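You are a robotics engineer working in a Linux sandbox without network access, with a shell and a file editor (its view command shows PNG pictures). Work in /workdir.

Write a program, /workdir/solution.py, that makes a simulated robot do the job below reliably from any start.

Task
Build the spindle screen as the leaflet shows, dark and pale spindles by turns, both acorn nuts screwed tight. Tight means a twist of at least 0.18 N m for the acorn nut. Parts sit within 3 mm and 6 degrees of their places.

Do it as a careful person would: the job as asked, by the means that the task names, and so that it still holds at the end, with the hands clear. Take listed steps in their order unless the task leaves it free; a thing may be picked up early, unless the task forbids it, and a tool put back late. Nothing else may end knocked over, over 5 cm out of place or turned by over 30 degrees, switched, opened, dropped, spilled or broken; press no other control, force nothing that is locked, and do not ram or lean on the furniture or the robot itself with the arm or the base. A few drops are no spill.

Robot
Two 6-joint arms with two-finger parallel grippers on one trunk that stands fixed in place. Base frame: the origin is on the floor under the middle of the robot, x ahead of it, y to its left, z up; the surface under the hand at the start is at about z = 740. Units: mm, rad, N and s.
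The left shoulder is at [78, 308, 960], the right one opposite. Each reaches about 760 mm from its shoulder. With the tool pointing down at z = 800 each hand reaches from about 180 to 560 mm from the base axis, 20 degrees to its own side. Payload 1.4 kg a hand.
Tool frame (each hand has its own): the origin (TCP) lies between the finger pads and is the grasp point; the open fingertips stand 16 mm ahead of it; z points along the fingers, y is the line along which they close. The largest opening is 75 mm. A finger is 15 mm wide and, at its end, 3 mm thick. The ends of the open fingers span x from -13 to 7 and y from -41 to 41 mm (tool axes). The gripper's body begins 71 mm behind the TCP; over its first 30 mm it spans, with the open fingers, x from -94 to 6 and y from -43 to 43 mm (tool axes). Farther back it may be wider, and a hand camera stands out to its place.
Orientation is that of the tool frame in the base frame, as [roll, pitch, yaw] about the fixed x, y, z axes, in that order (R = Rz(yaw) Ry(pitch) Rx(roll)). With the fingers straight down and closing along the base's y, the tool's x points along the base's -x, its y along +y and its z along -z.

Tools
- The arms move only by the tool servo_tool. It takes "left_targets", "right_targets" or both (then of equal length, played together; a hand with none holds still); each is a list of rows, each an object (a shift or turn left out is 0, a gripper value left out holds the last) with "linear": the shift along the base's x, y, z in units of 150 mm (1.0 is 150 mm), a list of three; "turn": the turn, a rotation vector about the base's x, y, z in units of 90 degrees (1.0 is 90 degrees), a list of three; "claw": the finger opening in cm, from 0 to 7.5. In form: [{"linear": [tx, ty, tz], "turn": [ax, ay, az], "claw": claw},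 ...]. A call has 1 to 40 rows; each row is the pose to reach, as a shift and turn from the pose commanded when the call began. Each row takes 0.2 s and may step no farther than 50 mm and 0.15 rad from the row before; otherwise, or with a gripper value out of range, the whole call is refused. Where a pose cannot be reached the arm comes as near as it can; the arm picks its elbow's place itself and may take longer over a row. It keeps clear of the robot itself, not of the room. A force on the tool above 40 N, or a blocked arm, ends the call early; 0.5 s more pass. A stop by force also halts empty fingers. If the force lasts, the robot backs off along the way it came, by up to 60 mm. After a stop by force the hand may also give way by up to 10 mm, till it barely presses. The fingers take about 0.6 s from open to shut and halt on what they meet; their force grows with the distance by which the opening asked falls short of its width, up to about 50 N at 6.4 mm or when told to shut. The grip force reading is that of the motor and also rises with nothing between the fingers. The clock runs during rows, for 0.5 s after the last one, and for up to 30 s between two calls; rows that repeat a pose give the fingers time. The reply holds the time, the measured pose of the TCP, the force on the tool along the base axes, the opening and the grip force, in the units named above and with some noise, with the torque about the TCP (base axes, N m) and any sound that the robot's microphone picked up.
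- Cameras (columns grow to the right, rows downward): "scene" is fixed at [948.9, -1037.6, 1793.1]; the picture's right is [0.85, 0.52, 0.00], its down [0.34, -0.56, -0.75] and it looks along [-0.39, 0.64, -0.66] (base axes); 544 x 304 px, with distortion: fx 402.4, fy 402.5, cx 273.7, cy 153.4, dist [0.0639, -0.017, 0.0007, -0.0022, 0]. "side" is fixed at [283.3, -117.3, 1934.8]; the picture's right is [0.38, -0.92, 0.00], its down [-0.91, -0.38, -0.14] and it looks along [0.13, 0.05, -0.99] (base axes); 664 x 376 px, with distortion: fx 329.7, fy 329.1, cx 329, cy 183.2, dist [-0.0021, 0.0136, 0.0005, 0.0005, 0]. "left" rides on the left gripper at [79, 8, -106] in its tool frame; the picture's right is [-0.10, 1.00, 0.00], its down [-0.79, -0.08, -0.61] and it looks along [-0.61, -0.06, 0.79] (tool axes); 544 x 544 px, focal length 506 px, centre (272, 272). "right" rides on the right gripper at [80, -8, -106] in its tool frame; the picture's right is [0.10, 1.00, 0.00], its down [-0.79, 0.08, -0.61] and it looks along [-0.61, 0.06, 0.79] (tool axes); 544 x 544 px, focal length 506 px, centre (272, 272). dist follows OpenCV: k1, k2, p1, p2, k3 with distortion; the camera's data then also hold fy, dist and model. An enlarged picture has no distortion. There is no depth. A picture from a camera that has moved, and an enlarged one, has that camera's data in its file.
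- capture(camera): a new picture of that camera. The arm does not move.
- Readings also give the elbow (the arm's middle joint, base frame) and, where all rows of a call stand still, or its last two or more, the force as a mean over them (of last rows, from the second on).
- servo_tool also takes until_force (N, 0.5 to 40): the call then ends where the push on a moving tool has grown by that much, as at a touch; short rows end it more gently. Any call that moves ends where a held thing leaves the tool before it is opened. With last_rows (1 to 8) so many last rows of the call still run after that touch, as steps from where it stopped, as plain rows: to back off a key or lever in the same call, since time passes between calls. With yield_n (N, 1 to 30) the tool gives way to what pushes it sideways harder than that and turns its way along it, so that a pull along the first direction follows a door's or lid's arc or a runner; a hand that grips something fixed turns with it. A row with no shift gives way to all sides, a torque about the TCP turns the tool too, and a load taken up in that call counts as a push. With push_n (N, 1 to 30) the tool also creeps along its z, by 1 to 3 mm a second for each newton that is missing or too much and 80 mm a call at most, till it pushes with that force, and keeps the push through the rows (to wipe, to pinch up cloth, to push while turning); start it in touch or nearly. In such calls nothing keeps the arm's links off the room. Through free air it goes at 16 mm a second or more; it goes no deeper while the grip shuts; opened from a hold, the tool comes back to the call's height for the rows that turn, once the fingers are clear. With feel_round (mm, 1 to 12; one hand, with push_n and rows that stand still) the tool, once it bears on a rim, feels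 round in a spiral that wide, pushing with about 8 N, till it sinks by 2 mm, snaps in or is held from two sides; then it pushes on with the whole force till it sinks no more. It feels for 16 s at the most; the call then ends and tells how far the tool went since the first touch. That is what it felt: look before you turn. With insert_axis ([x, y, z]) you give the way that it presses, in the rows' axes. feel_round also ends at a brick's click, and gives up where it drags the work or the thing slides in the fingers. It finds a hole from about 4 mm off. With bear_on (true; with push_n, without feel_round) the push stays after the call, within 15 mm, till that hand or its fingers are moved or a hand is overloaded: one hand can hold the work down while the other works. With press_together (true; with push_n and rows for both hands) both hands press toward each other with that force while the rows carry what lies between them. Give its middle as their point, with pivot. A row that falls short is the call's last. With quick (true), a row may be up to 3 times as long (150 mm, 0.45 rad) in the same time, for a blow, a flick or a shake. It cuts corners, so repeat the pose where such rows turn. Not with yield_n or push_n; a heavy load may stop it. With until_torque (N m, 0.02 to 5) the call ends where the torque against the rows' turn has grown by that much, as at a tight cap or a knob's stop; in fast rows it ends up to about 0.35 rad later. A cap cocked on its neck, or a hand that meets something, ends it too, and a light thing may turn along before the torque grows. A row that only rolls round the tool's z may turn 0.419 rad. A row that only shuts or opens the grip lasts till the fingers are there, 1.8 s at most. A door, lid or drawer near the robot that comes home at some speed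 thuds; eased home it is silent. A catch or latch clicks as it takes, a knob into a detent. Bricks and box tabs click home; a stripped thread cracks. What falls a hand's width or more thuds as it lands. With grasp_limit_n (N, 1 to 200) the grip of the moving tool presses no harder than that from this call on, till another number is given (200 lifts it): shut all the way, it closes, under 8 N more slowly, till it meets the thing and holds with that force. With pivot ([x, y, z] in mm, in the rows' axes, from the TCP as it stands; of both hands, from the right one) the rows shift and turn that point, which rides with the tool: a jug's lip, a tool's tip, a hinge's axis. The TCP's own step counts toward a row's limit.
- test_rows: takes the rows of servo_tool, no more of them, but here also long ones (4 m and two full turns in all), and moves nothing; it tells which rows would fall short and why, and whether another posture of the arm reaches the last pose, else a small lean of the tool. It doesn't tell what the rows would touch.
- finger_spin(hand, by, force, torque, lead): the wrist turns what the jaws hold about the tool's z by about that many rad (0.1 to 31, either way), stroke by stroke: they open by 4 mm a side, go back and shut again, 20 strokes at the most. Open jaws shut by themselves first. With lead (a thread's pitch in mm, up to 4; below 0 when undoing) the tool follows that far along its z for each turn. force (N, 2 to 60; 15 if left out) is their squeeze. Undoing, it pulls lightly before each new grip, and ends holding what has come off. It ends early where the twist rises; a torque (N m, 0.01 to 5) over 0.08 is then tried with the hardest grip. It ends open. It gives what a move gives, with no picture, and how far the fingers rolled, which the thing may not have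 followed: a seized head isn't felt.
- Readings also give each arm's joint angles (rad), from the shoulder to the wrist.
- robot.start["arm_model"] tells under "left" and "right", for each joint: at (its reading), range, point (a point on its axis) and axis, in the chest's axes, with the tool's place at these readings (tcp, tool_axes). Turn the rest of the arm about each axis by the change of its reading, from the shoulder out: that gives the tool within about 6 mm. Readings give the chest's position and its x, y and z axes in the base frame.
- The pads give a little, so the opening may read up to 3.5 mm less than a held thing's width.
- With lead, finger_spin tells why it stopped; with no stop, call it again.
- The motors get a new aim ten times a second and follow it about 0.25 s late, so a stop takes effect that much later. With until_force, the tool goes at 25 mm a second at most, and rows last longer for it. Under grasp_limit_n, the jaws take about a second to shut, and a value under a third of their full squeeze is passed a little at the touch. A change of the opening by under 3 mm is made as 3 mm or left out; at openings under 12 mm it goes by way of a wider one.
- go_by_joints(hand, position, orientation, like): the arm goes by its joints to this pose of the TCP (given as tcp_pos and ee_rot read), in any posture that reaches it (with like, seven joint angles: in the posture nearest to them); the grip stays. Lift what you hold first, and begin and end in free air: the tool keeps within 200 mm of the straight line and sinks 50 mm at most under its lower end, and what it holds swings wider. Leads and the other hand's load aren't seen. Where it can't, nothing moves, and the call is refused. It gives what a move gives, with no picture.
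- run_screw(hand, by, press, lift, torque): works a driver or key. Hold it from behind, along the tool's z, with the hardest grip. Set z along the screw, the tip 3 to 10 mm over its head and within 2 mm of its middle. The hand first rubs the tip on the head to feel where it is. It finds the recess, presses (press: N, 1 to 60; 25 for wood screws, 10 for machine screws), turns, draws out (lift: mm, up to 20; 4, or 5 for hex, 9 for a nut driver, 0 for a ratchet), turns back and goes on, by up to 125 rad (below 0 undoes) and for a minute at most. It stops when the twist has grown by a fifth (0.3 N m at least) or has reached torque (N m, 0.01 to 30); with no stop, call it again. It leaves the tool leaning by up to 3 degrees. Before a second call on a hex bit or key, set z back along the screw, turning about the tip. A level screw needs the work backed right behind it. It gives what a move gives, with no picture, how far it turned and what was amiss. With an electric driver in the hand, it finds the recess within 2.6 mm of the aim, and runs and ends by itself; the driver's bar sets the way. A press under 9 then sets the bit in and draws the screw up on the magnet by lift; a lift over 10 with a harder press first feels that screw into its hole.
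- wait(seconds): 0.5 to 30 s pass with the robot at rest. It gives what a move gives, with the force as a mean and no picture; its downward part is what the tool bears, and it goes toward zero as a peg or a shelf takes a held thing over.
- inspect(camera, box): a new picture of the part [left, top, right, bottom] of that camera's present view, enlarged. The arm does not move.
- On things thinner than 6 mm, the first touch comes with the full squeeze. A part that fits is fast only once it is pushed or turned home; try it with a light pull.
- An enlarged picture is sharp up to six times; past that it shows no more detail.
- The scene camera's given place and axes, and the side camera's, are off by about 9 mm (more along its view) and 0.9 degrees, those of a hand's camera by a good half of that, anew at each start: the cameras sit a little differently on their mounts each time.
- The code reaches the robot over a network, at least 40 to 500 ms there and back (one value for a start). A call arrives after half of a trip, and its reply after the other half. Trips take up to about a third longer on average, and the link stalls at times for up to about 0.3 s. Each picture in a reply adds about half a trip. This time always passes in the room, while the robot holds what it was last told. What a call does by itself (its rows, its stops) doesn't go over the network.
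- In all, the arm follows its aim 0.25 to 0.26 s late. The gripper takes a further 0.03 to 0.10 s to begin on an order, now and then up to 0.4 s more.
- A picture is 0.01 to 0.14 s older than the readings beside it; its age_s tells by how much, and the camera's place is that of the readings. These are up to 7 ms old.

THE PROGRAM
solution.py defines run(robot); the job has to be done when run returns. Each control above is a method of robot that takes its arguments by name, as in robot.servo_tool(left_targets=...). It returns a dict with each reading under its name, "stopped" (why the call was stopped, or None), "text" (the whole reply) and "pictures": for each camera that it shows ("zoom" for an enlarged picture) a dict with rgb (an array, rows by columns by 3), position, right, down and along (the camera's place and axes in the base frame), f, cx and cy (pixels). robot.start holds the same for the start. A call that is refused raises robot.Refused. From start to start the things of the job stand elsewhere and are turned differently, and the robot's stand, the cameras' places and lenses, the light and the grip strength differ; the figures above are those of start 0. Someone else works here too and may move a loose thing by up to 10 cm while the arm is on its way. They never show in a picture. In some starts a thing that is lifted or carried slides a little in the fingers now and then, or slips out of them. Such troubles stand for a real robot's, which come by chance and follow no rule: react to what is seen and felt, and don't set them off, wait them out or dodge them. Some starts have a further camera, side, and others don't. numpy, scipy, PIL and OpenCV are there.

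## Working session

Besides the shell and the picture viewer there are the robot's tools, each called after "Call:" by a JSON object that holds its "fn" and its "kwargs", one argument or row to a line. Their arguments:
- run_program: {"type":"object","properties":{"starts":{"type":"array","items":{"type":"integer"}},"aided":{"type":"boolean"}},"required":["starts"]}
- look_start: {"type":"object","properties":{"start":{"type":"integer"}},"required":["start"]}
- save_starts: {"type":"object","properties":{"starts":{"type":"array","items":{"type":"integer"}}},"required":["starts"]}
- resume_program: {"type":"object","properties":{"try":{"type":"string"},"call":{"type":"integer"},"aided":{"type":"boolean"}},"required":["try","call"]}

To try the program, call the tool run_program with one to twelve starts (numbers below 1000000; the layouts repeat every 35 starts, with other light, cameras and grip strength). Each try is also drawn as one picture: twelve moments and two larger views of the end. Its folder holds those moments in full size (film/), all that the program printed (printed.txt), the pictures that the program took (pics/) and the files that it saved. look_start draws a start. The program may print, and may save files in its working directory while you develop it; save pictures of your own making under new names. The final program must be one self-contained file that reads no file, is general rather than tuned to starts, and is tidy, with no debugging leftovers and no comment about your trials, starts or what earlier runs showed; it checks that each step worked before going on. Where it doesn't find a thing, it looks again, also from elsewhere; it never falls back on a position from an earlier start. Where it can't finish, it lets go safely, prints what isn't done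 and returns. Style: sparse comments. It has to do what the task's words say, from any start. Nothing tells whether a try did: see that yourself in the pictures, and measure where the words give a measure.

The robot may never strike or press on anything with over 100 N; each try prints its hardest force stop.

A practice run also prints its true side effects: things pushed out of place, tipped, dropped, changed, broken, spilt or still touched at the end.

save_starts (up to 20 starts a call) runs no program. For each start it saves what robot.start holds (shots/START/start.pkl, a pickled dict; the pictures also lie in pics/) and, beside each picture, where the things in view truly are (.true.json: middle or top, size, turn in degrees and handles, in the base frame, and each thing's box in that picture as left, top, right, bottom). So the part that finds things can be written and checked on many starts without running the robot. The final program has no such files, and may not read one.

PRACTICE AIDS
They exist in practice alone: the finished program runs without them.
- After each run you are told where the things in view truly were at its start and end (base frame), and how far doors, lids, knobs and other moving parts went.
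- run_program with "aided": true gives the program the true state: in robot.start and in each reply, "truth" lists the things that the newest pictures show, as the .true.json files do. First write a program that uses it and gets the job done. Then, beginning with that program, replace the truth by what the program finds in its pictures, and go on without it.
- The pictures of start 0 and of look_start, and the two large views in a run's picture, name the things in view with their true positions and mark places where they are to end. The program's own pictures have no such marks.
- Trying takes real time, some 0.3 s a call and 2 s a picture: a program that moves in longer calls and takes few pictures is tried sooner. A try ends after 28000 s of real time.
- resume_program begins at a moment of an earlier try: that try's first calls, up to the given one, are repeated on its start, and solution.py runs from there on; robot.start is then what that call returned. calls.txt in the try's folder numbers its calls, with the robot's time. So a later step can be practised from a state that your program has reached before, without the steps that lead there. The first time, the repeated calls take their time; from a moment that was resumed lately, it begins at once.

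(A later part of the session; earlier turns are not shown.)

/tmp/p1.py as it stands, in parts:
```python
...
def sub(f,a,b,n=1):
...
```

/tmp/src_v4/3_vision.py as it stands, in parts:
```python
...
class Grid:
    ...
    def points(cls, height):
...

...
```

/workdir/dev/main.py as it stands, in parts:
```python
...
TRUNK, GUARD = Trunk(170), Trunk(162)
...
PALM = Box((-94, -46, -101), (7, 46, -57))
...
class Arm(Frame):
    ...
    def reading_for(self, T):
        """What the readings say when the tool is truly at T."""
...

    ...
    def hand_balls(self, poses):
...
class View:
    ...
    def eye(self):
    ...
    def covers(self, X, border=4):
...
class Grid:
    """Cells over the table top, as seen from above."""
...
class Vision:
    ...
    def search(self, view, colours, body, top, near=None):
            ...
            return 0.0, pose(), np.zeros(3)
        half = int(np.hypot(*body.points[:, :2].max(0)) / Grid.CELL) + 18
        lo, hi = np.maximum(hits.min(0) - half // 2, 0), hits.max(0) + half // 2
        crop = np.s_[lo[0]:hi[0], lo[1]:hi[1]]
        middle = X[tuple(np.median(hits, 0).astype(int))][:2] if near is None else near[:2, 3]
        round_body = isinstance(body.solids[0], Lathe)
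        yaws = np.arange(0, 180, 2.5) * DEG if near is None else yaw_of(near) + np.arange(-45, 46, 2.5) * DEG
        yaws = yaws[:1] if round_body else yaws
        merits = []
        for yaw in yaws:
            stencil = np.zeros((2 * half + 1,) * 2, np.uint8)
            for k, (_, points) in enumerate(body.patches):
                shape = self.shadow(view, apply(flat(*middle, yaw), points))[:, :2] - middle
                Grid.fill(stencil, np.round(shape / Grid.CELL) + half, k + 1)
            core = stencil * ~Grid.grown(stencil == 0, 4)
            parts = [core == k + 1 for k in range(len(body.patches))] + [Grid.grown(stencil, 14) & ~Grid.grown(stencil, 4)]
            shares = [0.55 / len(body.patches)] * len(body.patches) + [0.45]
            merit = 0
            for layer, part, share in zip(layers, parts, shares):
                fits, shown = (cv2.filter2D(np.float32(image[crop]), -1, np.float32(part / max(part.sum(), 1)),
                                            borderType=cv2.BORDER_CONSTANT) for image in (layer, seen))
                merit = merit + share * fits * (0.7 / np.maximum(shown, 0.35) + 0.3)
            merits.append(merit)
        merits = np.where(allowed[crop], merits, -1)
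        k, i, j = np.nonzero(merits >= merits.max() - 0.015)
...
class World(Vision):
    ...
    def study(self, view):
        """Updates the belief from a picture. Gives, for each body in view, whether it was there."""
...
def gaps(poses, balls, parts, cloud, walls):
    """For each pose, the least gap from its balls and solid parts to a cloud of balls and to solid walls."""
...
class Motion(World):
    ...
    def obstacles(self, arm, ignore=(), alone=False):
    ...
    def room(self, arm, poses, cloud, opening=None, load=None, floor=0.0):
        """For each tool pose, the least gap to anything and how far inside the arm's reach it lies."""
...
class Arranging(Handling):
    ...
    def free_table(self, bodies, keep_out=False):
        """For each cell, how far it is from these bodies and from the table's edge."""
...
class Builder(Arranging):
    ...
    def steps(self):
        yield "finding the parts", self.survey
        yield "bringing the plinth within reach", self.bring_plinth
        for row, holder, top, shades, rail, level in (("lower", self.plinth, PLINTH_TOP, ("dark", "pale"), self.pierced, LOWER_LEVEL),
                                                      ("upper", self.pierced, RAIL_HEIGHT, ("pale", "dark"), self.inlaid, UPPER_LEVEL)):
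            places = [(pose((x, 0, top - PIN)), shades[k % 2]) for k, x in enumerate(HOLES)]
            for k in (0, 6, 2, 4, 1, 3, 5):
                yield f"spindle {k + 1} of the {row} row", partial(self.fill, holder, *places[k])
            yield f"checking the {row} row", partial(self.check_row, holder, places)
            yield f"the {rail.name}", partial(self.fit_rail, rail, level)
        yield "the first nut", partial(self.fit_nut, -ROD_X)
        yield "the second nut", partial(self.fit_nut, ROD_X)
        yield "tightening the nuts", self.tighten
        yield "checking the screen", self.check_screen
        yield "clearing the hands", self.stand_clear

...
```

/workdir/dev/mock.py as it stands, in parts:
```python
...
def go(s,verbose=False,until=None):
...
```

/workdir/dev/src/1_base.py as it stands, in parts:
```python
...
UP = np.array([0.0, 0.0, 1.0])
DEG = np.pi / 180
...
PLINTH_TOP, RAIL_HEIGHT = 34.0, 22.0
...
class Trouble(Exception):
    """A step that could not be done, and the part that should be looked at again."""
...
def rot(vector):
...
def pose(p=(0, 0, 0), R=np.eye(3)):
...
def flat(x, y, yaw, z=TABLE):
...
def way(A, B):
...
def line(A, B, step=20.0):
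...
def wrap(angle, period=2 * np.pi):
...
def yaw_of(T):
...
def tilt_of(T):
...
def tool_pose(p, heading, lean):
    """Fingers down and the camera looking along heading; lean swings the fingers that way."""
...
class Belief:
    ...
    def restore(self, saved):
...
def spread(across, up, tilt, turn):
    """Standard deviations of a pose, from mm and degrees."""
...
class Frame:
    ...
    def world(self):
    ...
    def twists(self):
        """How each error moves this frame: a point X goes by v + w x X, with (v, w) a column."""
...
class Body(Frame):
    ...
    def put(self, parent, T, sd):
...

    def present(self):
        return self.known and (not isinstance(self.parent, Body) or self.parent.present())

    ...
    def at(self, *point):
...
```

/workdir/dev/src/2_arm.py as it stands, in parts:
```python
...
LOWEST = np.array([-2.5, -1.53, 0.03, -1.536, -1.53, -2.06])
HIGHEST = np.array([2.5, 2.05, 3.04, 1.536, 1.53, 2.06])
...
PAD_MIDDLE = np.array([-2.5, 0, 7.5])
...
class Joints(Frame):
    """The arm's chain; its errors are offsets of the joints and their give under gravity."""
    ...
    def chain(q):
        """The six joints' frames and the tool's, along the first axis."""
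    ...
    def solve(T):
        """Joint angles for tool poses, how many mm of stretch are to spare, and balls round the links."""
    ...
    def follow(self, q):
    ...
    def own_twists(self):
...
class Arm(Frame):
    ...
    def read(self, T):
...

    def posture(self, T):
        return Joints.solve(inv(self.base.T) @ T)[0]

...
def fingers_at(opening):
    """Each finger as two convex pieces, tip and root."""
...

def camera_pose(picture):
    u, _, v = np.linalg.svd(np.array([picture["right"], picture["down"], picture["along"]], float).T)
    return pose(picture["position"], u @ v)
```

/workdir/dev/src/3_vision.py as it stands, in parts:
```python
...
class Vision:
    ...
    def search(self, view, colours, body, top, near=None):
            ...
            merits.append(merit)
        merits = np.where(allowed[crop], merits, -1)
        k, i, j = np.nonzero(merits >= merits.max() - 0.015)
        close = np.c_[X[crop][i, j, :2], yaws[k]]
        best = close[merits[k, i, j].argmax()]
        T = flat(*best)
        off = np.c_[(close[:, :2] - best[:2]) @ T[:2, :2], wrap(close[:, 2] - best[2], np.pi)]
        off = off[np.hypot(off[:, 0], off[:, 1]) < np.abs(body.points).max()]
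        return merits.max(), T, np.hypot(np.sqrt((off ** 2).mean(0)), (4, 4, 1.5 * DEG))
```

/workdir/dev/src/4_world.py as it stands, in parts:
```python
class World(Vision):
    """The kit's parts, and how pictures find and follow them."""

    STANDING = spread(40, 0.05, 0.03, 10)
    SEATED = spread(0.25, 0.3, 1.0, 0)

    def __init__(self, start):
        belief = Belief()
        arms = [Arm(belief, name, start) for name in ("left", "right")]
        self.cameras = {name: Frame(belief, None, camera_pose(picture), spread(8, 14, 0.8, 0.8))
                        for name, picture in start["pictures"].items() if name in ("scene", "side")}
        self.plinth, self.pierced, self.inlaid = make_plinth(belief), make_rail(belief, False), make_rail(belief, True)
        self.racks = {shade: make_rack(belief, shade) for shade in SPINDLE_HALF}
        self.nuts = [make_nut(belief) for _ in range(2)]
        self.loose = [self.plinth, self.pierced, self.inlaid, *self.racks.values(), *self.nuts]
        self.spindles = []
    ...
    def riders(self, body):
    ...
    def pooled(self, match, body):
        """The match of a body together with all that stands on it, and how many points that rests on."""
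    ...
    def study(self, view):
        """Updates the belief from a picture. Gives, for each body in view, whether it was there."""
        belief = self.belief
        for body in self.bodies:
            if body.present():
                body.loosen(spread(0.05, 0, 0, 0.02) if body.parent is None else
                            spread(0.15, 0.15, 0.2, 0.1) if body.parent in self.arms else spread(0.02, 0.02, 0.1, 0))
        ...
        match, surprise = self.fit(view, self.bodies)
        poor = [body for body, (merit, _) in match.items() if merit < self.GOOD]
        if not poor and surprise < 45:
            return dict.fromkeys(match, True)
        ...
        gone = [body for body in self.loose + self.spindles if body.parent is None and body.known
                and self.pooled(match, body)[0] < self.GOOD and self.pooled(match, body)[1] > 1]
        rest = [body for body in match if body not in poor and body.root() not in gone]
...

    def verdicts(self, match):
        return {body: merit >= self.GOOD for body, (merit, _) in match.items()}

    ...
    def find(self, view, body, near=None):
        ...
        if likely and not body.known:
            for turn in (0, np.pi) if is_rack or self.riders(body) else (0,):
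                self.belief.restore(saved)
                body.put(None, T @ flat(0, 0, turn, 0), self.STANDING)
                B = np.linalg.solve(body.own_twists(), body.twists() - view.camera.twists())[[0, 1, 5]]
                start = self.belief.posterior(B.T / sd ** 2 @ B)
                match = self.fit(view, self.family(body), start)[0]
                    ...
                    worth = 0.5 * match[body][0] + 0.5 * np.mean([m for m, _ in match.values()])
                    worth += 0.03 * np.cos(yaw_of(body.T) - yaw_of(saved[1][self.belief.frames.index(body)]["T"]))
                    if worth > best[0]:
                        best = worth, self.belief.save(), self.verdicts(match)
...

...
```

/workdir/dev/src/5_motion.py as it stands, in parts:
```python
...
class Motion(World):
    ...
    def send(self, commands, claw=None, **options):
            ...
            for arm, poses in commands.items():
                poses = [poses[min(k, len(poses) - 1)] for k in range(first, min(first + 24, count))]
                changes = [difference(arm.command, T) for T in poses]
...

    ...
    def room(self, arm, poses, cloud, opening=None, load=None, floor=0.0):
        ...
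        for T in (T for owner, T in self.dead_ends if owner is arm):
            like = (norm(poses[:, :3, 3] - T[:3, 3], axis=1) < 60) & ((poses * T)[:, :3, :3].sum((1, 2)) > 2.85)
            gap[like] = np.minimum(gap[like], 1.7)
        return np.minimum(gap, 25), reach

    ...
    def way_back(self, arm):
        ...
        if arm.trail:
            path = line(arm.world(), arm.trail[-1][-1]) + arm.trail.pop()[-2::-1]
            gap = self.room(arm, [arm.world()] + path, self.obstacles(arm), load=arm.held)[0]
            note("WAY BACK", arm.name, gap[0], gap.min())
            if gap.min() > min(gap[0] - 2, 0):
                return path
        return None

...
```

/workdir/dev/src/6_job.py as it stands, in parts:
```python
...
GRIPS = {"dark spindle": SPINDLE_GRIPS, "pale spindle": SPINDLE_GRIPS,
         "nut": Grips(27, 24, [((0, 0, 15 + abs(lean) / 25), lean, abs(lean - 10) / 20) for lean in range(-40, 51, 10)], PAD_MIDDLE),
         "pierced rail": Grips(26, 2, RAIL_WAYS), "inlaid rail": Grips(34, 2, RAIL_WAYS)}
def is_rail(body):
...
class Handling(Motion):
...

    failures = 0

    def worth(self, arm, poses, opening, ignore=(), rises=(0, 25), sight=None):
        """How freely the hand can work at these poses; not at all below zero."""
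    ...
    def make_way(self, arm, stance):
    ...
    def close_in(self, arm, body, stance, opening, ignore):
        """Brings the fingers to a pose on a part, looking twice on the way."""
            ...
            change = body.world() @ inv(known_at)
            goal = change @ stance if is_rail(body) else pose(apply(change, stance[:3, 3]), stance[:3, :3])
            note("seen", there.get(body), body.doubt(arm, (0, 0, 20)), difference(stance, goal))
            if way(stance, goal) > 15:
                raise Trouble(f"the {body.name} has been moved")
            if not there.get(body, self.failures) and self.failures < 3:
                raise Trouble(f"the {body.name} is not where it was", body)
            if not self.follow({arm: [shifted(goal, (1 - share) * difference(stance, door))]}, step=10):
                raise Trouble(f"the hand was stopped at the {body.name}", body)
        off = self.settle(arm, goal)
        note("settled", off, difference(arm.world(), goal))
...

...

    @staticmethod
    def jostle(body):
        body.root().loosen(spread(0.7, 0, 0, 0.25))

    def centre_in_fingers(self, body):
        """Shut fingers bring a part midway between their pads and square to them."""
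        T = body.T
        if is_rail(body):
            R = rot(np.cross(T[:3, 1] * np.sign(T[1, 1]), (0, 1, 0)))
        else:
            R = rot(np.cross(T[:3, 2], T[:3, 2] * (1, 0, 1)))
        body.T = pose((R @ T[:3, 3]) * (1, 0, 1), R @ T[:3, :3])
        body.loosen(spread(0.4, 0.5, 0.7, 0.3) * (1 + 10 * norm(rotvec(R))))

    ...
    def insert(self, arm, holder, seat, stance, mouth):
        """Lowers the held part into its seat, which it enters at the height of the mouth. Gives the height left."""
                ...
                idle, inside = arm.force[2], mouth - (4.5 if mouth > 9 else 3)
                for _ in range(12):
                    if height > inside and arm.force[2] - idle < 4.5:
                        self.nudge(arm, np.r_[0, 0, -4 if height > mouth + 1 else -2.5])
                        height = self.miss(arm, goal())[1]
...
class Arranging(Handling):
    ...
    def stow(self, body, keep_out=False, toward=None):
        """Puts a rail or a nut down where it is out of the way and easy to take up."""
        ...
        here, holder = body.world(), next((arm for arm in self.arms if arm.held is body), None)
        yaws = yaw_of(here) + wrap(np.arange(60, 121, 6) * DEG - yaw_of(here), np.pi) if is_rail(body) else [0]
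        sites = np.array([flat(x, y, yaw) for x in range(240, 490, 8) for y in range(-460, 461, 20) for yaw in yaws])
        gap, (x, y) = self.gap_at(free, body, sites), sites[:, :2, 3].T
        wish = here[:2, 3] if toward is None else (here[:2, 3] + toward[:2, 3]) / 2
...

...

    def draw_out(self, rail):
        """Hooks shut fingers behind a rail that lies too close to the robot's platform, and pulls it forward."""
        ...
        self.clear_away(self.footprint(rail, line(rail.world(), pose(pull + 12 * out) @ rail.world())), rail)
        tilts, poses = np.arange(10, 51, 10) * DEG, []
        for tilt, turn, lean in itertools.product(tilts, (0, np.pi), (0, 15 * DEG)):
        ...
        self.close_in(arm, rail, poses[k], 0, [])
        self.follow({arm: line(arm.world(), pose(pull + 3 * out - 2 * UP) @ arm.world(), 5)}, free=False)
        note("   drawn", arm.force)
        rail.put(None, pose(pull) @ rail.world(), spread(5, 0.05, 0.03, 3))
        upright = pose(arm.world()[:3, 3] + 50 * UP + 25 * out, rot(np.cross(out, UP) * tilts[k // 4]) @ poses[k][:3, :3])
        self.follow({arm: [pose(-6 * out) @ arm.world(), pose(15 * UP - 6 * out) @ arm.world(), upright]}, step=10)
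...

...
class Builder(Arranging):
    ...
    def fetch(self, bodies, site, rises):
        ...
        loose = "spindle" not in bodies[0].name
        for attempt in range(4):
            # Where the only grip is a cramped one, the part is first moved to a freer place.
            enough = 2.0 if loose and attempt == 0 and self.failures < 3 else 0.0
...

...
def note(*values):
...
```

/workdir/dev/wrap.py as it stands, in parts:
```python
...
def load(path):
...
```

View /tmp/m.png

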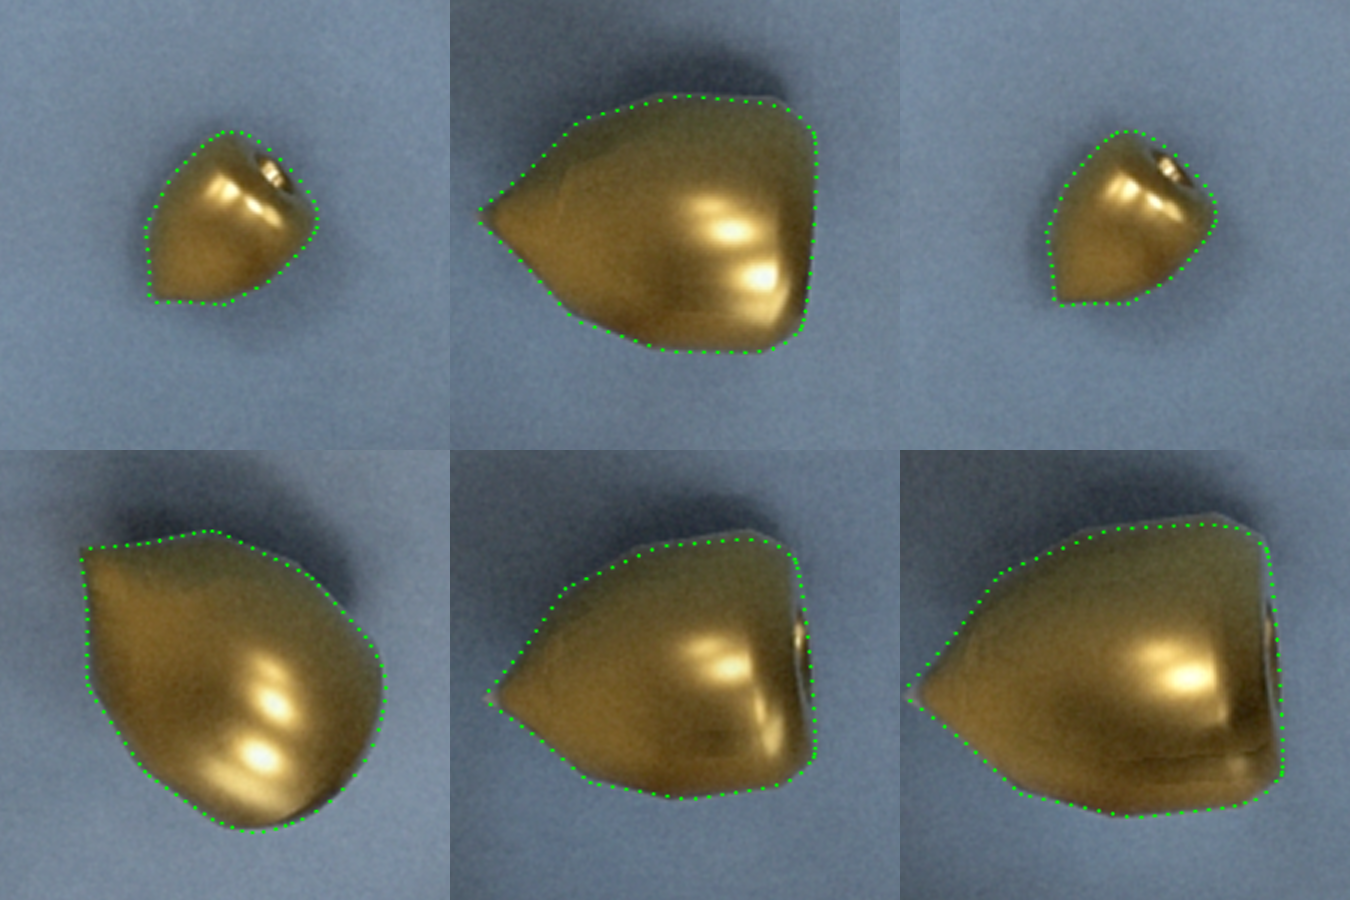

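```bash
cd /workdir; grep -h "short by" runs/02[2367]_*/log.txt | sed 's/.*row [0-9]* (row [0-9]*: //' | cut -c1-100 | sort | uniq -c | sort -rn | head -20
cat > /tmp/p11.py <<'EOF'
exec(open('/tmp/p1.py').read().split("sub('1_base.py'")[0])
# joint limits
sub('2_arm.py','''    def posture(self, T):''','''    def within_limits(self, command):
        q = Joints.solve(inv(self.foot) @ command)[0]
        allowed = np.clip(q, LOWEST + 0.012, HIGHEST - 0.012)
        return command if (q == allowed).all() else self.foot @ Joints.chain(allowed)[6]

    def posture(self, T):''')
sub('5_motion.py',"poses = [poses[min(k, len(poses) - 1)] for k in","poses = [arm.within_limits(poses[min(k, len(poses) - 1)]) for k in")
sub('5_motion.py',"""            like = (norm(poses[:, :3, 3] - T[:3, 3], axis=1) < 60) & ((poses * T)[:, :3, :3].sum((1, 2)) > 2.85)
""","""            radius = min(60, norm(arm.world()[:3, 3] - T[:3, 3]) - 2)
            like = (norm(poses[:, :3, 3] - T[:3, 3], axis=1) < radius) & ((poses * T)[:, :3, :3].sum((1, 2)) > 2.85)
""")
sub('5_motion.py',"arm.trail.pop()[-2::-1]","arm.trail[-1][-2::-1]")
sub('5_motion.py',"""            if gap.min() > min(gap[0] - 2, 0):
                return path""","""            if gap.min() > min(gap[0], 0) - 2:
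                arm.trail.pop()
                return path""")
sub('6_job.py',"""step=10):
                raise Trouble(f"the hand was stopped at the {body.name}", body)""","""step=10):
                self.dead_ends.append((arm, stance))
                raise Trouble(f"the hand was stopped at the {body.name}", body)""")
# fallen nut
sub('1_base.py','''    def present(self):''','''    def fallen(self):
        return not isinstance(self.parent, Body) and tilt_of(self.world()) > 12 * DEG

    def axes(self):
        """Which of its own axes lie across and upward; on its side, its x stands for its z."""
        return np.array([2, 1, 0, 5, 4, 3] if self.parent is None and tilt_of(self.T) > 60 * DEG else range(6))

    def loosen(self, sd):
        super().loosen(np.array(sd)[self.axes()])

    def present(self):''')
sub('3_vision.py',"(4, 4, 1.5 * DEG))","(4, 4, (15 if round_body else 1.5) * DEG))")
sub('4_world.py','''    SEATED = spread(0.25, 0.3, 1.0, 0)
''','''    SEATED = spread(0.25, 0.3, 1.0, 0)
    ON_ITS_SIDE = pose((-14, 0, 13), rot((0, np.pi / 2, 0)))
    failures = 0
''')
sub('6_job.py','''    failures = 0

''','')
sub('4_world.py',"if merit < self.GOOD]\n","if merit < self.least_match(body)]\n")
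sub('4_world.py',"and self.pooled(match, body)[0] < self.GOOD and","and self.pooled(match, body)[0] < self.least_match(body) and")
sub('4_world.py','''    def verdicts(self, match):''','''    def may_have_fallen(self, body):
        return self.failures > 0 and body in self.nuts and body.parent is None

    def least_match(self, body):
        """A nut on its side still looks much like an upright one."""
        return self.GOOD + 0.15 * self.may_have_fallen(body)

    def verdicts(self, match):''')
sub('4_world.py','''            for turn in (0, np.pi) if is_rack or self.riders(body) else (0,):
                self.belief.restore(saved)
                body.put(None, T @ flat(0, 0, turn, 0), self.STANDING)
                B = np.linalg.solve(body.own_twists(), body.twists() - view.camera.twists())[[0, 1, 5]]
''','''            places = [T, T @ flat(0, 0, np.pi, 0)] if is_rack or self.riders(body) else [T]
            if self.may_have_fallen(body) and view.name not in self.cameras:
                places += [T @ flat(0, 0, yaw * DEG, 0) @ self.ON_ITS_SIDE for yaw in range(0, 360, 30)]
            for place in places:
                self.belief.restore(saved)
                body.put(None, place, self.STANDING)
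                B = np.linalg.solve(body.own_twists(), body.twists() - view.camera.twists())[body.axes()[[0, 1, 5]]]
''')
sub('4_world.py','''                    worth += 0.03 * np.cos(yaw_of(body.T) - yaw_of(saved[1][self.belief.frames.index(body)]["T"]))
''','''                    former = saved[1][self.belief.frames.index(body)]["T"]
                    worth += -0.06 if body.fallen() else 0.03 * np.cos(yaw_of(body.T) - yaw_of(former))
''')
sub('6_job.py',"for lean in range(-40, 51, 10)], PAD_MIDDLE)","for lean in range(-60, 61, 10)], PAD_MIDDLE)")
sub('6_job.py',"goal = change @ stance if is_rail(body) else","goal = change @ stance if is_rail(body) or body.fallen() else")
sub('6_job.py',"""            if way(stance, goal) > 15:
""","""            if way(stance, goal) > 15 or tilt_of(change) > 30 * DEG:
""")
sub('6_job.py','''        yaws = yaw_of(here) + wrap(np.arange(60, 121, 6) * DEG - yaw_of(here), np.pi) if is_rail(body) else [0]
        sites = np.array([flat(x, y, yaw) for x in range(240, 490, 8) for y in range(-460, 461, 20) for yaw in yaws])
''','''        yaws, slant = [0], pose()
        if is_rail(body):
            yaws = yaw_of(here) + wrap(np.arange(60, 121, 6) * DEG - yaw_of(here), np.pi)
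        elif body.fallen():
            # The hand can't quite turn a fallen nut upright; let go at this slant, it rights itself.
            yaws, slant = np.arange(0, 360, 45) * DEG, pose(3.6 * UP, rot((0, 20 * DEG, 0)))
        sites = np.array([flat(x, y, yaw) for x in range(240, 490, 8) for y in range(-460, 461, 20) for yaw in yaws]) @ slant
''')
sub('6_job.py','''        for _ in range(12):
            k = cost.argmin()
''','''        cost += self.random.uniform(0, 0.1, len(cost))
        for _ in range(20):
            k = cost.argmin()
''')
sub('6_job.py','''        for attempt in range(4):
            # Where''','''        for body in bodies:
            if body in self.nuts and body.parent is None and body.fallen() and not any(arm.held for arm in self.arms):
                self.stow(body)
        for attempt in range(4):
            # Where''')
# draw_out
s=open('/workdir/dev/src/6_job.py').read()
a=s.index("        tilts, poses = np.arange(10, 51, 10)"); b=s.index("        self.follow({arm: line(arm.world(), pose(pull + 3")
s=s[:a]+'''        ways = np.array(list(itertools.product(range(10, 61, 10), range(0, 360, 15), (-15, 0, 15, 30)))) * DEG
        poses = np.array([self.hook(rail, out, *way) for way in ways])
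        costs = 4 * ways[:, 0] + 1.5 * np.abs(np.sin(ways[:, 1])) + 2 * np.abs(ways[:, 2])
        worth = np.array([self.worth(arm, np.array([poses, pose(pull) @ poses]), 0, [rail], (0,)).min(0) for arm in self.arms])
        side, k = np.unravel_index((worth - costs).argmax(), worth.shape)
        arm = self.arms[side]
        note("DRAW", arm.name, np.degrees(ways[k]), worth[side, k])
        self.make_way(arm, poses[k])
        self.close_in(arm, rail, poses[k], 0, [])
'''+s[b:]
s=s.replace("rot(np.cross(out, UP) * tilts[k // 4]) @ poses[k][:3, :3])","rot(np.cross(out, UP) * ways[k, 0]) @ poses[k][:3, :3])")
s=s.replace('''    def draw_out(self, rail):''','''    @staticmethod
    def hook(rail, out, tilt, turn, lean):
        """A tool pose with the tips of the shut fingers 7 mm deep behind a rail, just clear of it."""
        R = rot(np.cross(UP, out) * tilt) @ tool_pose((0, 0, 0), yaw_of(rail.world()) + turn, lean)[:3, :3]
        tips = np.vstack([finger.points for finger in SHUT_FINGERS[::2]]) @ R.T
        surface = (tips[:, None, None] + np.linspace(0, 1, 40)[:, None] * (tips[:, None] - tips[:, None, None])).reshape(-1, 3)
        lowest = tips[:, 2].min()
        front = (surface[surface[:, 2] < lowest + 7] @ out).max()
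        middle = tips[tips[:, 2] < lowest + 7].mean(0) @ rail.world()[:3, 0] * rail.world()[:3, 0]
        return pose(rail.at(0, 0, RAIL_HEIGHT - 7 - lowest) - middle - (rail.points[:, 1].max() + front + 3) * out, R)

    def draw_out(self, rail):''').replace("for way in ways])\n        costs","for angles in ways])\n        costs").replace("out, *way)","out, *angles)")
open('/workdir/dev/src/6_job.py','w').write(s)
sub('2_arm.py','''def camera_pose(''','''SHUT_FINGERS = fingers_at(0)


def camera_pose(''')
EOF
python /tmp/p11.py && sh dev/build.sh; cat > /tmp/d1.py <<'EOF'
import sys,glob; sys.path.insert(0,'/workdir/dev')
from wrap import *
for s in (0,5):
    st=pickle.load(open('/workdir/shots/%d/start.pkl'%s,'rb')); w=M.World(st)
    for a in w.arms: print(a.joints.q.round(3), np.array(st[a.name+'_joint angles']))
for f in ['runs/027_start1166/ck_19.pkl','runs/026_start1131/ck_19.pkl','runs/026_start1137/ck_19.pkl','runs/027_start1172/ck_19.pkl']:
    w,_=load(f); rail=w.inlaid; print(f,rail.at(),np.degrees(yaw_of(rail.T)))
    out = rail.world()[:3, 1] * np.sign(rail.world()[0, 1]); pull = (240 - rail.at()[0]) * out
    t=time.time()
    ways = np.array(list(itertools.product(range(10, 61, 10), range(0, 360, 15), (-15, 0, 15, 30)))) * DEG
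    poses = np.array([w.hook(rail, out, *way) for way in ways])
    costs = 4 * ways[:, 0] + 1.5 * np.abs(np.sin(ways[:, 1])) + 2 * np.abs(ways[:, 2])
    worth = np.array([w.worth(arm, np.array([poses, pose(pull) @ poses]), 0, [rail], (0,)).min(0) for arm in w.arms])
    print(time.time()-t,(worth>0).sum(1))
    for i in np.argsort(-(worth-costs).ravel())[:6]:
        side,k=np.unravel_index(i,worth.shape); print('  ',side,np.degrees(ways[k]).round(),worth[side,k].round(1),poses[k][:3,3].round(1),np.degrees(w.arms[side].posture(poses[k])).round())
EOF
python /tmp/d1.py
```

```text
      5 the arm would meet the other arm; short by 12.0 mm and 0.017 rad)', "left joints allow a turn about 
      1 the arm would meet the robot's body; short by 6.0 mm and 0.017 rad)", "left joints allow a turn abou
      1 the arm would meet the robot's body; short by 6.0 mm and 0.0 rad)", "left joints allow a turn about 
      1 the arm would meet the robot's body; short by 18.0 mm and 0.035 rad)", "right joints allow a turn ab
      1 the arm would meet the robot's body; short by 16.0 mm and 0.035 rad)", "right joints allow a turn ab
      1 the arm would meet the robot's body; short by 12.0 mm and 0.017 rad)", "right joints allow a turn ab
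      1 the arm would meet the other arm; short by 6.0 mm and 0.0 rad)', "right joints allow a turn about th
      1 the arm would meet the other arm; short by 11.0 mm and 0.017 rad)', "left joints allow a turn about 
      1 the arm would meet the other arm; short by 10.0 mm and 0.0 rad)', "left joints allow a turn about th
      1 the arm can't take that pose from this posture; short by 0.0 mm and 0.07 rad)", "right joints allow 
      1 joint 6 at its end (1 is at the shoulder); short by 9.0 mm and 0.017 rad)', "right joints allow a tu
      1 joint 6 at its end (1 is at the shoulder); short by 7.0 mm and 0.035 rad)', "right joints allow a tu
      1 joint 6 at its end (1 is at the shoulder); short by 4.0 mm and 0.017 rad)', "right joints allow a tu
[ 0.42  0.11  1.77  1.28 -0.01  0.41] [-0.41  0.11  0.    1.77  1.28  1.58 -0.41]
[ 0.3   0.26  1.59  1.29 -0.01  0.29] [0.3  0.26 0.   1.59 1.29 1.56 0.29]
[ 0.58  0.08  1.8   1.27 -0.01  0.57] [-0.58  0.08  0.    1.8   1.26  1.58 -0.57]
[-0.58  0.07  1.67  1.4   0.01 -0.57] [-0.58  0.07  0.    1.67  1.4   1.58 -0.57]
runs/027_start1166/ck_19.pkl [177.62 -16.42 739.99] 92.6990542882228
0.4874246120452881 [0 0]
   0 [ 20. 330.   0.] -0.4 [150.6 -16.8 772.1] [ -58.   35.  117.   39.   18. -119.]
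   0 [ 10. 330. -15.] -1.7 [148.7 -13.3 772.2] [ -56.   28.  132.   18.   22. -120.]
   1 [ 20. 195. -15.] -1.6 [152.5 -22.6 771.9] [ 47.  30. 133.  25. -28. 120.]
   1 [ 30. 195.  15.] -2.3 [155.7 -14.3 771.7] [ 56.  44. 103.  62. -12. 121.]
   0 [60.  0.  0.] -2.5 [152.3 -16.6 765.8] [ -48.   61.   92.   75.   42. -121.]
   1 [ 20. 195.   0.] -5.1 [153.7 -18.5 771.8] [ 53.  32. 122.  40. -16. 124.]
runs/026_start1131/ck_19.pkl [181.89 -16.13 740.  ] 92.68799429402375
0.47180628776550293 [0 0]
   0 [ 20. 330.   0.] -0.3 [154.9 -16.5 772.1] [ -58.   34.  117.   39.   18. -119.]
   0 [ 10. 330. -15.] -1.6 [152.9 -13.  772.2] [ -56.   28.  132.   18.   22. -120.]
   1 [ 20. 195. -15.] -1.4 [156.8 -22.3 771.9] [ 47.  30. 133.  25. -28. 120.]
   0 [ 50. 180.   0.] -1.1 [161.2 -18.1 768. ] [-57.  64.  74.  73.  42.  43.]
   1 [ 30. 195.  15.] -2.2 [160.  -14.  771.7] [ 56.  43. 103.  62. -12. 121.]
   0 [ 40. 345.   0.] -3.1 [156.8 -16.3 770.1] [ -52.   46.  107.   54.   32. -122.]
runs/026_start1137/ck_19.pkl [225.35  89.09 740.  ] 90.7142008153779
0.4581563472747803 [77 72]
   0 [ 20. 180.   0.] 9.5 [204.6  87.8 771.9] [-51.  35. 114.  44.  16.  40.]
   0 [ 20. 195.   0.] 9.7 [201.3  87.8 771.8] [-50.  36. 113.  44.  16.  26.]
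   0 [ 10. 240.   0.] 9.8 [195.2  88.2 772.1] [-49.  31. 121.  35.   8. -19.]
   1 [20.  0. 15.] 9.7 [205.1  85.6 772.9] [ 62.  49.  85.  42. -26. -25.]
   0 [ 20. 210.   0.] 9.8 [198.4  87.9 772.1] [-49.  37. 113.  44.  15.  12.]
   0 [ 10. 225. -15.] 10.0 [194.1  85.  772.1] [-51.  44. 104.  54.   9.  -4.]
runs/027_start1172/ck_19.pkl [228.89  89.67 740.  ] 90.95239486839276
0.4611334800720215 [90 83]
   1 [20.  0.  0.] 9.6 [208.1  90.3 771.9] [ 65.  63.  60.  67. -19. -28.]
   0 [ 20. 180.   0.] 9.5 [208.1  88.3 771.9] [-51.  35. 115.  43.  16.  40.]
   0 [ 20. 195.   0.] 9.7 [204.9  88.3 771.8] [-50.  36. 114.  43.  15.  26.]
   0 [ 10. 240.   0.] 9.8 [198.7  88.7 772.1] [-49.  31. 121.  34.   8. -19.]
   1 [20.  0. 15.] 9.7 [208.6  86.1 772.9] [ 62.  49.  86.  41. -26. -25.]
   1 [ 20. 345.   0.] 9.5 [204.8  90.2 771.8] [ 64.  64.  58.  67. -19. -14.]
```

```bash
cd /workdir; cat > /tmp/d2.py <<'EOF'
import sys,glob; sys.path.insert(0,'/workdir/dev')
from wrap import *
for f in ['runs/027_start1166/ck_19.pkl','runs/026_start1131/ck_19.pkl']+glob.glob('runs/02[23]_start10[69][16]/ck_19.pkl'):
    w,_=load(f); rail=w.inlaid; print(f,rail.at(),np.degrees(yaw_of(rail.T)))
    if rail.at()[0]>200: continue
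    w.dead_ends=[]
    out = rail.world()[:3, 1] * np.sign(rail.world()[0, 1]); pull = (240 - rail.at()[0]) * out
    ways = np.array(list(itertools.product(range(25, 76, 5), range(0, 360, 10), (-30,-15, 0, 15, 30)))) * DEG
    poses = np.array([w.hook(rail, out, *way) for way in ways])
    for arm in w.arms:
        gap,reach=w.room(arm,poses,w.obstacles(arm,[rail],True),0,floor=-3)
        read=arm.reading_for(poses); hand = [(pose(), solid) for solid in fingers_at(0) + [PALM]]
        g2=gaps(read, arm.hand_balls(read), hand, GUARD.cloud, GUARD.solids)
        m=np.minimum(reach/3,2*gap-3)
        for k in np.argsort(-m)[:5]: print('  ',arm.name,np.degrees(ways[k]).round(),'gap %.1f guard %.1f reach %.1f'%(gap[k],g2[k],reach[k]),poses[k][:3,3].round(1),(read[k]-poses[k])[:3,3].round(0),np.degrees(arm.posture(poses[k])).round())
EOF
python /tmp/d2.py; grep -A8 DRAW runs/026_start1131/log.txt runs/022_start1061/log.txt runs/020_start11/log.txt | cut -c1-150
```

```text
runs/027_start1166/ck_19.pkl [177.62 -16.42 739.99] 92.6990542882228
   left [ 60. 180.   0.] gap 0.9 guard 8.6 reach 1.7 [152.4 -18.6 765.8] [4. 1. 4.] [-56.  73.  64.  86.  48.  51.]
   left [60.  0.  0.] gap -0.0 guard 6.7 reach -8.7 [152.3 -16.6 765.8] [3. 0. 4.] [ -48.   61.   92.   75.   42. -121.]
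   left [ 55. 180.   0.] gap -0.2 guard 8.4 reach 24.0 [155.3 -18.5 766.9] [4. 1. 3.] [-56.  68.  69.  79.  45.  47.]
   left [65.  0.  0.] gap -0.4 guard 5.6 reach 6.1 [146.4 -16.9 764.6] [ 4. -0.  4.] [ -48.   65.   89.   80.   45. -117.]
   left [ 55. 180.  15.] gap -0.7 guard 7.8 reach 101.3 [156.  -14.2 767.6] [4. 1. 2.] [-52.  57.  90.  57.  53.  40.]
   right [ 60. 180.   0.] gap 0.9 guard 7.1 reach 19.2 [152.4 -18.6 765.8] [10. -1. 12.] [ 44.  63.  93.  79. -35. 113.]
   right [60.  0. 15.] gap 0.8 guard 5.6 reach 41.0 [152.8 -20.8 766.4] [10. -2. 12.] [ 48.  63.  86.  73. -52. -57.]
   right [ 65. 180.   0.] gap 0.3 guard 6.5 reach 2.7 [146.5 -18.9 764.6] [12.  0. 12.] [ 44.  67.  89.  84. -37. 109.]
   right [55.  0. 15.] gap 0.2 guard 7.2 reach 63.4 [156.3 -20.7 767.6] [ 9. -3. 11.] [ 48.  59.  90.  66. -49. -53.]
   right [ 55. 180.   0.] gap -0.2 guard 8.0 reach 8.0 [155.3 -18.5 766.9] [ 9. -2. 11.] [ 44.  58.  96.  74. -34. 116.]
runs/026_start1131/ck_19.pkl [181.89 -16.13 740.  ] 92.68799429402375
   left [ 55. 180.   0.] gap 3.0 guard 7.7 reach 24.6 [159.6 -18.2 767. ] [-1.  2.  4.] [-56.  68.  70.  79.  45.  47.]
   left [ 60. 180.  15.] gap 2.5 guard 7.0 reach 80.2 [156.8 -14.  766.4] [-1.  2.  3.] [-51.  61.  87.  63.  56.  44.]
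   left [65.  0.  0.] gap 2.7 guard 6.7 reach 6.2 [150.7 -16.6 764.6] [0. 0. 3.] [ -48.   65.   89.   80.   45. -117.]
   left [ 55. 180.  15.] gap 2.1 guard 7.2 reach 101.4 [160.3 -13.9 767.6] [-1.  2.  3.] [-52.  57.  91.  57.  53.  40.]
   left [ 55. 170.  15.] gap 2.0 guard 5.1 reach 90.3 [158.4 -14.7 767.9] [-1.  2.  3.] [-52.  57.  90.  61.  55.  52.]
   right [ 60. 180.   0.] gap 3.9 guard 6.7 reach 19.4 [156.6 -18.3 765.8] [ 6. -3. 12.] [ 44.  62.  93.  79. -35. 113.]
   right [60.  0. 15.] gap 3.6 guard 5.3 reach 41.1 [157.1 -20.6 766.4] [ 5. -4. 12.] [ 48.  63.  86.  73. -52. -57.]
   right [55.  0. 15.] gap 3.2 guard 6.8 reach 63.5 [160.6 -20.4 767.6] [ 4. -5. 12.] [ 48.  58.  90.  66. -49. -53.]
   right [ 55. 180.   0.] gap 3.0 guard 7.5 reach 8.4 [159.6 -18.2 767. ] [ 5. -4. 11.] [ 44.  58.  97.  74. -34. 116.]
   right [65.  0. 15.] gap 2.6 guard 4.7 reach 19.3 [150.6 -19.5 765.1] [ 6. -3. 13.] [ 48.  68.  82.  79. -54. -61.]
runs/023_start1091/ck_19.pkl [417.67   8.2  911.98] 0.04747483999393118
runs/026_start1131/log.txt:[553 940s] DRAW left 18 -2.64
runs/026_start1131/log.txt-[556 946s]   pic 122 left study 0.3s jump 1.4 0.1 n 1 bad []
runs/026_start1131/log.txt-[556 946s] seen True 0.83 [-0.7 -0.   0. ] [ 0.  0. -0.]
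runs/026_start1131/log.txt-[558 948s]   pic 123 left study 0.3s jump 0.6 0.1 n 1 bad []
runs/026_start1131/log.txt-[558 948s] seen True 0.82 [-0.9 -0.   0. ] [ 0.  0. -0.]
runs/026_start1131/log.txt-[564 955s] settled 1.79 [-0.3 -1.5  0.9] [-0.2  0.  -0.6]
runs/026_start1131/log.txt-[565 959s]    drawn [-9.2  2.1  6.5]
runs/026_start1131/log.txt-[573 986s]   pic 124 right study 0.6s jump 2.1 0.1 n 4 bad []
runs/026_start1131/log.txt-[573 986s]    now [221.2 -14.3 740. ] 95.13
--
runs/020_start11/log.txt:[563 907s] DRAW right 8 9.05
runs/020_start11/log.txt-[569 929s]   pic 122 right study 0.1s jump 0.1 0.1 n 1 bad []
runs/020_start11/log.txt-[569 929s] seen True 0.86 [0.2 0.  0. ] [ 0.  -0.  -0.1]
runs/020_start11/log.txt-[571 930s]   pic 123 right study 0.1s jump 0.7 0.1 n 1 bad []
runs/020_start11/log.txt-[571 930s] seen True 0.85 [-0. -0. -0.] [ 0. -0. -0.]
runs/020_start11/log.txt-[574 934s] settled 1.03 [-0.3 -0.7  0.7] [-0.1 -0.2 -0.5]
runs/020_start11/log.txt-[575 935s]    press [0.6 1.5 1.1]
runs/020_start11/log.txt-[576 936s]    press [ 0.8 -1.6  5.9]
runs/020_start11/log.txt-[577 939s]    drawn [-3.9 -2.3  0.9]
--
runs/020_start11/log.txt:[592 983s] DRAW right 8 9.04
runs/020_start11/log.txt-[595 987s]   pic 127 right study 0.1s jump 0.6 0.2 n 1 bad []
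runs/020_start11/log.txt-[595 987s] seen True 1.09 [-0.3  0.3 -0. ] [-0.   0.  -0.1]
runs/020_start11/log.txt-[597 989s]   pic 128 right study 0.3s jump 0.9 0.1 n 1 bad []
runs/020_start11/log.txt-[597 989s] seen True 1.09 [-0.6  0.5 -0. ] [-0.   0.  -0.1]
runs/020_start11/log.txt-[601 994s] settled 1.13 [ 0.3 -0.3  1. ] [-0.1 -0.1  0.1]
runs/020_start11/log.txt-[602 994s]    press [-0.8 -2.2  2.3]
runs/020_start11/log.txt-[603 995s]    press [-0.2 -1.3  6.3]
runs/020_start11/log.txt-[604 998s]    drawn [-4.4 -3.7  1.1]
--
runs/020_start11/log.txt:[618 1041s] DRAW right 8 9.05
runs/020_start11/log.txt-[621 1045s]   pic 132 right study 0.4s jump 0.1 0.1 n 1 bad []
runs/020_start11/log.txt-[621 1045s] seen True 4.12 [ 5.1  0.3 -0. ] [ 0.  -0.  -0.3]
runs/020_start11/log.txt-[623 1047s]   pic 133 right study 0.4s jump 0.4 0.1 n 1 bad []
runs/020_start11/log.txt-[623 1047s] seen True 4.12 [ 4.4  0.3 -0. ] [ 0.  -0.  -0.2]
runs/020_start11/log.txt-[624 1049s] settled 0.78 [-0.5  0.1 -0.6] [0.  0.2 0.4]
runs/020_start11/log.txt-[625 1050s]    press [-1.8 -3.7  2.2]
runs/020_start11/log.txt-[626 1051s]    press [ 0.2 -1.9  8. ]
runs/020_start11/log.txt-[627 1054s]    drawn [-4.6 -2.6  1. ]
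```

```bash
cd /workdir; cat > /tmp/p12.py <<'EOF'
exec(open('/tmp/p1.py').read().split("sub('1_base.py'")[0])
s=open('/workdir/dev/src/6_job.py').read()
a=s.index("        worth = np.array([self.worth(arm, np.array([poses, pose(pull)"); b=s.index("        self.make_way(arm, poses[k])")
s=s[:a]+'''        merits = []
        for arm in self.arms:
            gap, reach = self.room(arm, poses, self.obstacles(arm, [rail], alone=True), 0, floor=-3)
            reach = np.minimum(reach, arm.reach(pose(pull) @ poses)[0])
            merits.append(np.minimum(2 * np.minimum(gap, 6), reach / 3 - 2) - costs + self.random.uniform(0, self.failures, len(costs)))
        side, k = np.unravel_index(np.argmax(merits), np.shape(merits))
        arm = self.arms[side]
        note("DRAW", arm.name, np.degrees(ways[k]), np.max(merits))
'''+s[b:]
s=s.replace("itertools.product(range(10, 61, 10), range(0, 360, 15), (-15","itertools.product(range(10, 61, 5), range(0, 360, 15), (-15")
open('/workdir/dev/src/6_job.py','w').write(s)
EOF
python /tmp/p12.py; sh dev/build.sh; cat > /tmp/n2.py <<'EOF'
import sys,glob; sys.path.insert(0,'/workdir/dev')
from wrap import *
for n in (134,135,136,137,143,144):
    w,v=load('runs/027_start1147/ov/%03d.pkl'%n); w.failures=1
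    nut=min(w.nuts,key=lambda b:b.at()[1]); t=time.process_time()
    th=w.study(v); print(n,th[nut],nut.fallen(),nut.at(0,0,14).round(1),np.degrees(np.arctan2(nut.T[1,2],nut.T[0,2])).round(),'%.1fs'%(time.process_time()-t))
# upright nuts must stay upright when in trouble
bad=0;tot=0
for run in sorted(glob.glob('runs/027_*')):
    if '1147' in run: continue
    for f in sorted(glob.glob(run+'/ov/*.pkl'))[2:200:3]:
        w,v=load(f); w.failures=1
        ns=[b for b in w.nuts if b.known and b.parent is None and v.covers(b.at(0,0,14)[None],10)[0]]
        if not ns or v.name in w.cameras or not all(b.known for b in w.bodies): continue
        th=w.study(v)
        for b in ns:
            if b in th:
                tot+=1
                if b.fallen() or not th[b]: bad+=1; print(f,th[b],b.fallen(),'dist %.0f'%norm(b.at()-v.eye()),flush=True)
print(bad,tot)
EOF
timeout 550 python /tmp/n2.py
```

```text
134 True True [ 281.6 -208.5  753. ] -12.0 1.5s
135 True True [ 282.  -208.7  753. ] -12.0 1.9s
136 True True [ 281.6 -208.5  753. ] -13.0 1.5s
137 True True [ 281.6 -209.2  753. ] -12.0 1.5s
143 True True [ 282.  -208.4  753. ] -14.0 1.9s
144 True True [ 282.  -208.2  753. ] -14.0 1.9s
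runs/027_start1145/ov/156.pkl False False dist 321
runs/027_start1172/ov/123.pkl False False dist 179
runs/027_start1172/ov/138.pkl False False dist 169
3 113
```

```bash
cd /workdir; cat > /tmp/n3.py <<'EOF'
import sys,copy; sys.path.insert(0,'/workdir/dev')
from mock import *
import mock
for s in map(int,sys.argv[1:]):
    w0=go(s,until='the first nut'); rg=np.random.default_rng(s); r=w0.robot
    for k in range(14):
        w=copy.deepcopy(w0); nut=w.nuts[0]; ev=[]
        M.note=lambda *a: ev.append(' '.join(map(fmt,a))) if a[0] in('TROUBLE','STOW','NO WAY','plan') else None
        free=w.free_table([b for b in w.loose if b is not nut and b.parent is None])
        while True:
            p=np.array([rg.uniform(220,480),rg.uniform(-450,450),TABLE])
            if Grid.read(free,p)>30: break
        yaw=rg.uniform(-np.pi,np.pi); nut.put(None,flat(*p[:2],yaw)@w.ON_ITS_SIDE,np.zeros(6)+1e-3); t=time.process_time()
        try: w.stow(nut); res='ok'
        except Trouble as e: res='FAIL '+str(e)
        print(s,p[:2].round(),'yaw %.0f'%np.degrees(yaw),'gap %.0f'%Grid.read(free,p),res,len(ev),ev[-2:],'%.0fs'%(time.process_time()-t),flush=True)
EOF
(python /tmp/n3.py 27 > /tmp/m1.txt 2>&1 & python /tmp/n3.py 11 > /tmp/m2.txt 2>&1; wait); cut -c1-220 /tmp/m1.txt /tmp/m2.txt
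```

```text
27 [ 252. -159.] yaw 155 gap 71 FAIL there is no place for the nut 20 ['plan nut -99 None', 'plan nut -99 None'] 2s
27 [ 425. -441.] yaw -108 gap 104 ok 2 ["plan nut 1.5 ('right', [0.77, -0.0, -0.64, -7.35, 0.0, 19.91])", 'STOW nut [ 432. -420.] 135.0 72.5'] 0s
27 [296. 399.] yaw -35 gap 33 FAIL there is no place for the nut 20 ['plan nut -99 None', 'plan nut -99 None'] 2s
27 [267. 324.] yaw 147 gap 65 FAIL there is no place for the nut 20 ['plan nut -99 None', 'plan nut -99 None'] 2s
27 [ 298. -130.] yaw 91 gap 41 ok 2 ["plan nut 4.6 ('right', [0.77, 0.0, -0.64, -7.35, 0.0, 19.91])", 'STOW nut [ 288. -140.] -90.0 36.0'] 1s
27 [290. 260.] yaw -18 gap 98 FAIL there is no place for the nut 20 ['plan nut -99 None', 'plan nut -99 None'] 2s
27 [ 228. -140.] yaw 97 gap 47 ok 6 ["plan nut -2.0 ('left', [0.77, -0.0, -0.64, -4.14, 0.0, 23.74])", 'STOW nut [272. -40.] 90.0 65.9'] 1s
27 [ 376. -350.] yaw 140 gap 119 ok 2 ["plan nut 1.4 ('right', [0.64, -0.0, -0.77, -2.91, 0.0, 23.95])", 'STOW nut [ 384. -360.] -45.0 96.5'] 0s
27 [ 472. -438.] yaw -23 gap 68 FAIL there is no place for the nut 20 ['plan nut -99 None', 'plan nut -99 None'] 1s
27 [231. 320.] yaw -100 gap 50 ok 2 ["plan nut -1.1 ('left', [0.77, -0.0, -0.64, -4.14, 0.0, 23.74])", 'STOW nut [272. 320.] -90.0 54.6'] 1s
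27 [243. -32.] yaw -74 gap 62 ok 2 ["plan nut 1.4 ('right', [0.64, -0.0, -0.77, -2.91, 0.0, 23.95])", 'STOW nut [272. -20.] -45.0 66.0'] 1s
27 [ 365. -445.] yaw 178 gap 158 ok 2 ["plan nut 1.5 ('right', [0.64, -0.0, -0.77, -2.91, 0.0, 23.95])", 'STOW nut [ 384. -440.] -90.0 124.6'] 0s
27 [325. 133.] yaw -68 gap 59 FAIL there is no place for the nut 20 ['plan nut -99 None', 'plan nut -99 None'] 2s
27 [426. 305.] yaw 162 gap 54 ok 3 ["plan nut 1.5 ('left', [0.64, -0.0, -0.77, -2.91, 0.0, 23.95])", 'STOW nut [488. 340.] -135.0 36.6'] 1s
11 [253.  -1.] yaw 37 gap 91 ok 5 ["plan nut -0.6 ('left', [0.77, -0.0, -0.64, -4.14, 0.0, 23.74])", 'STOW nut [ 320. -120.] 90.0 48.0'] 1s
11 [ 227. -317.] yaw 154 gap 83 FAIL there is no place for the nut 20 ['plan nut -99 None', 'plan nut -99 None'] 2s
11 [ 238. -333.] yaw 161 gap 92 FAIL there is no place for the nut 20 ['plan nut -99 None', 'plan nut -99 None'] 2s
11 [ 292. -326.] yaw 104 gap 143 ok 2 ["plan nut 9.0 ('right', [0.77, 0.0, -0.64, -7.35, 0.0, 19.91])", 'STOW nut [ 296. -340.] 45.0 131.0'] 1s
11 [281. 272.] yaw 132 gap 51 ok 2 ["plan nut -1.3 ('left', [0.87, -0.0, -0.5, -5.25, 0.0, 23.32])", 'STOW nut [280. 260.] -90.0 36.6'] 1s
11 [253. -30.] yaw -80 gap 107 ok 2 ["plan nut 1.5 ('right', [0.77, -0.0, -0.64, -7.35, 0.0, 19.91])", 'STOW nut [272. -20.] 135.0 77.9'] 1s
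11 [242. 356.] yaw -25 gap 98 ok 2 ["plan nut 1.1 ('left', [0.87, 0.0, -0.5, -7.75, -0.0, 18.98])", 'STOW nut [272. 380.] -45.0 72.5'] 1s
11 [258. 156.] yaw -107 gap 83 ok 3 ["plan nut 1.5 ('right', [0.64, -0.0, -0.77, -2.91, 0.0, 23.95])", 'STOW nut [272. 220.] 180.0 49.1'] 1s
11 [ 229. -269.] yaw -56 gap 83 ok 4 ["plan nut 2.0 ('right', [0.87, -0.0, -0.5, -7.75, 0.0, 18.98])", 'STOW nut [ 272. -320.] 0.0 113.0'] 1s
11 [ 224. -306.] yaw 179 gap 80 FAIL there is no place for the nut 20 ['plan nut -99 None', 'plan nut -99 None'] 2s
11 [340. 172.] yaw -160 gap 42 ok 2 ["plan nut 0.7 ('left', [0.77, -0.0, -0.64, -4.14, -0.0, 23.74])", 'STOW nut [328. 160.] -90.0 39.0'] 1s
11 [229. 311.] yaw 32 gap 83 ok 3 ["plan nut 3.4 ('left', [0.87, -0.0, -0.5, -7.75, 0.0, 18.98])", 'STOW nut [272. 360.] -45.0 67.7'] 1s
11 [ 300. -164.] yaw -148 gap 81 FAIL there is no place for the nut 20 ['plan nut -99 None', 'plan nut -99 None'] 2s
11 [ 265. -428.] yaw 122 gap 119 FAIL there is no place for the nut 20 ['plan nut -99 None', 'plan nut -99 None'] 2s
```

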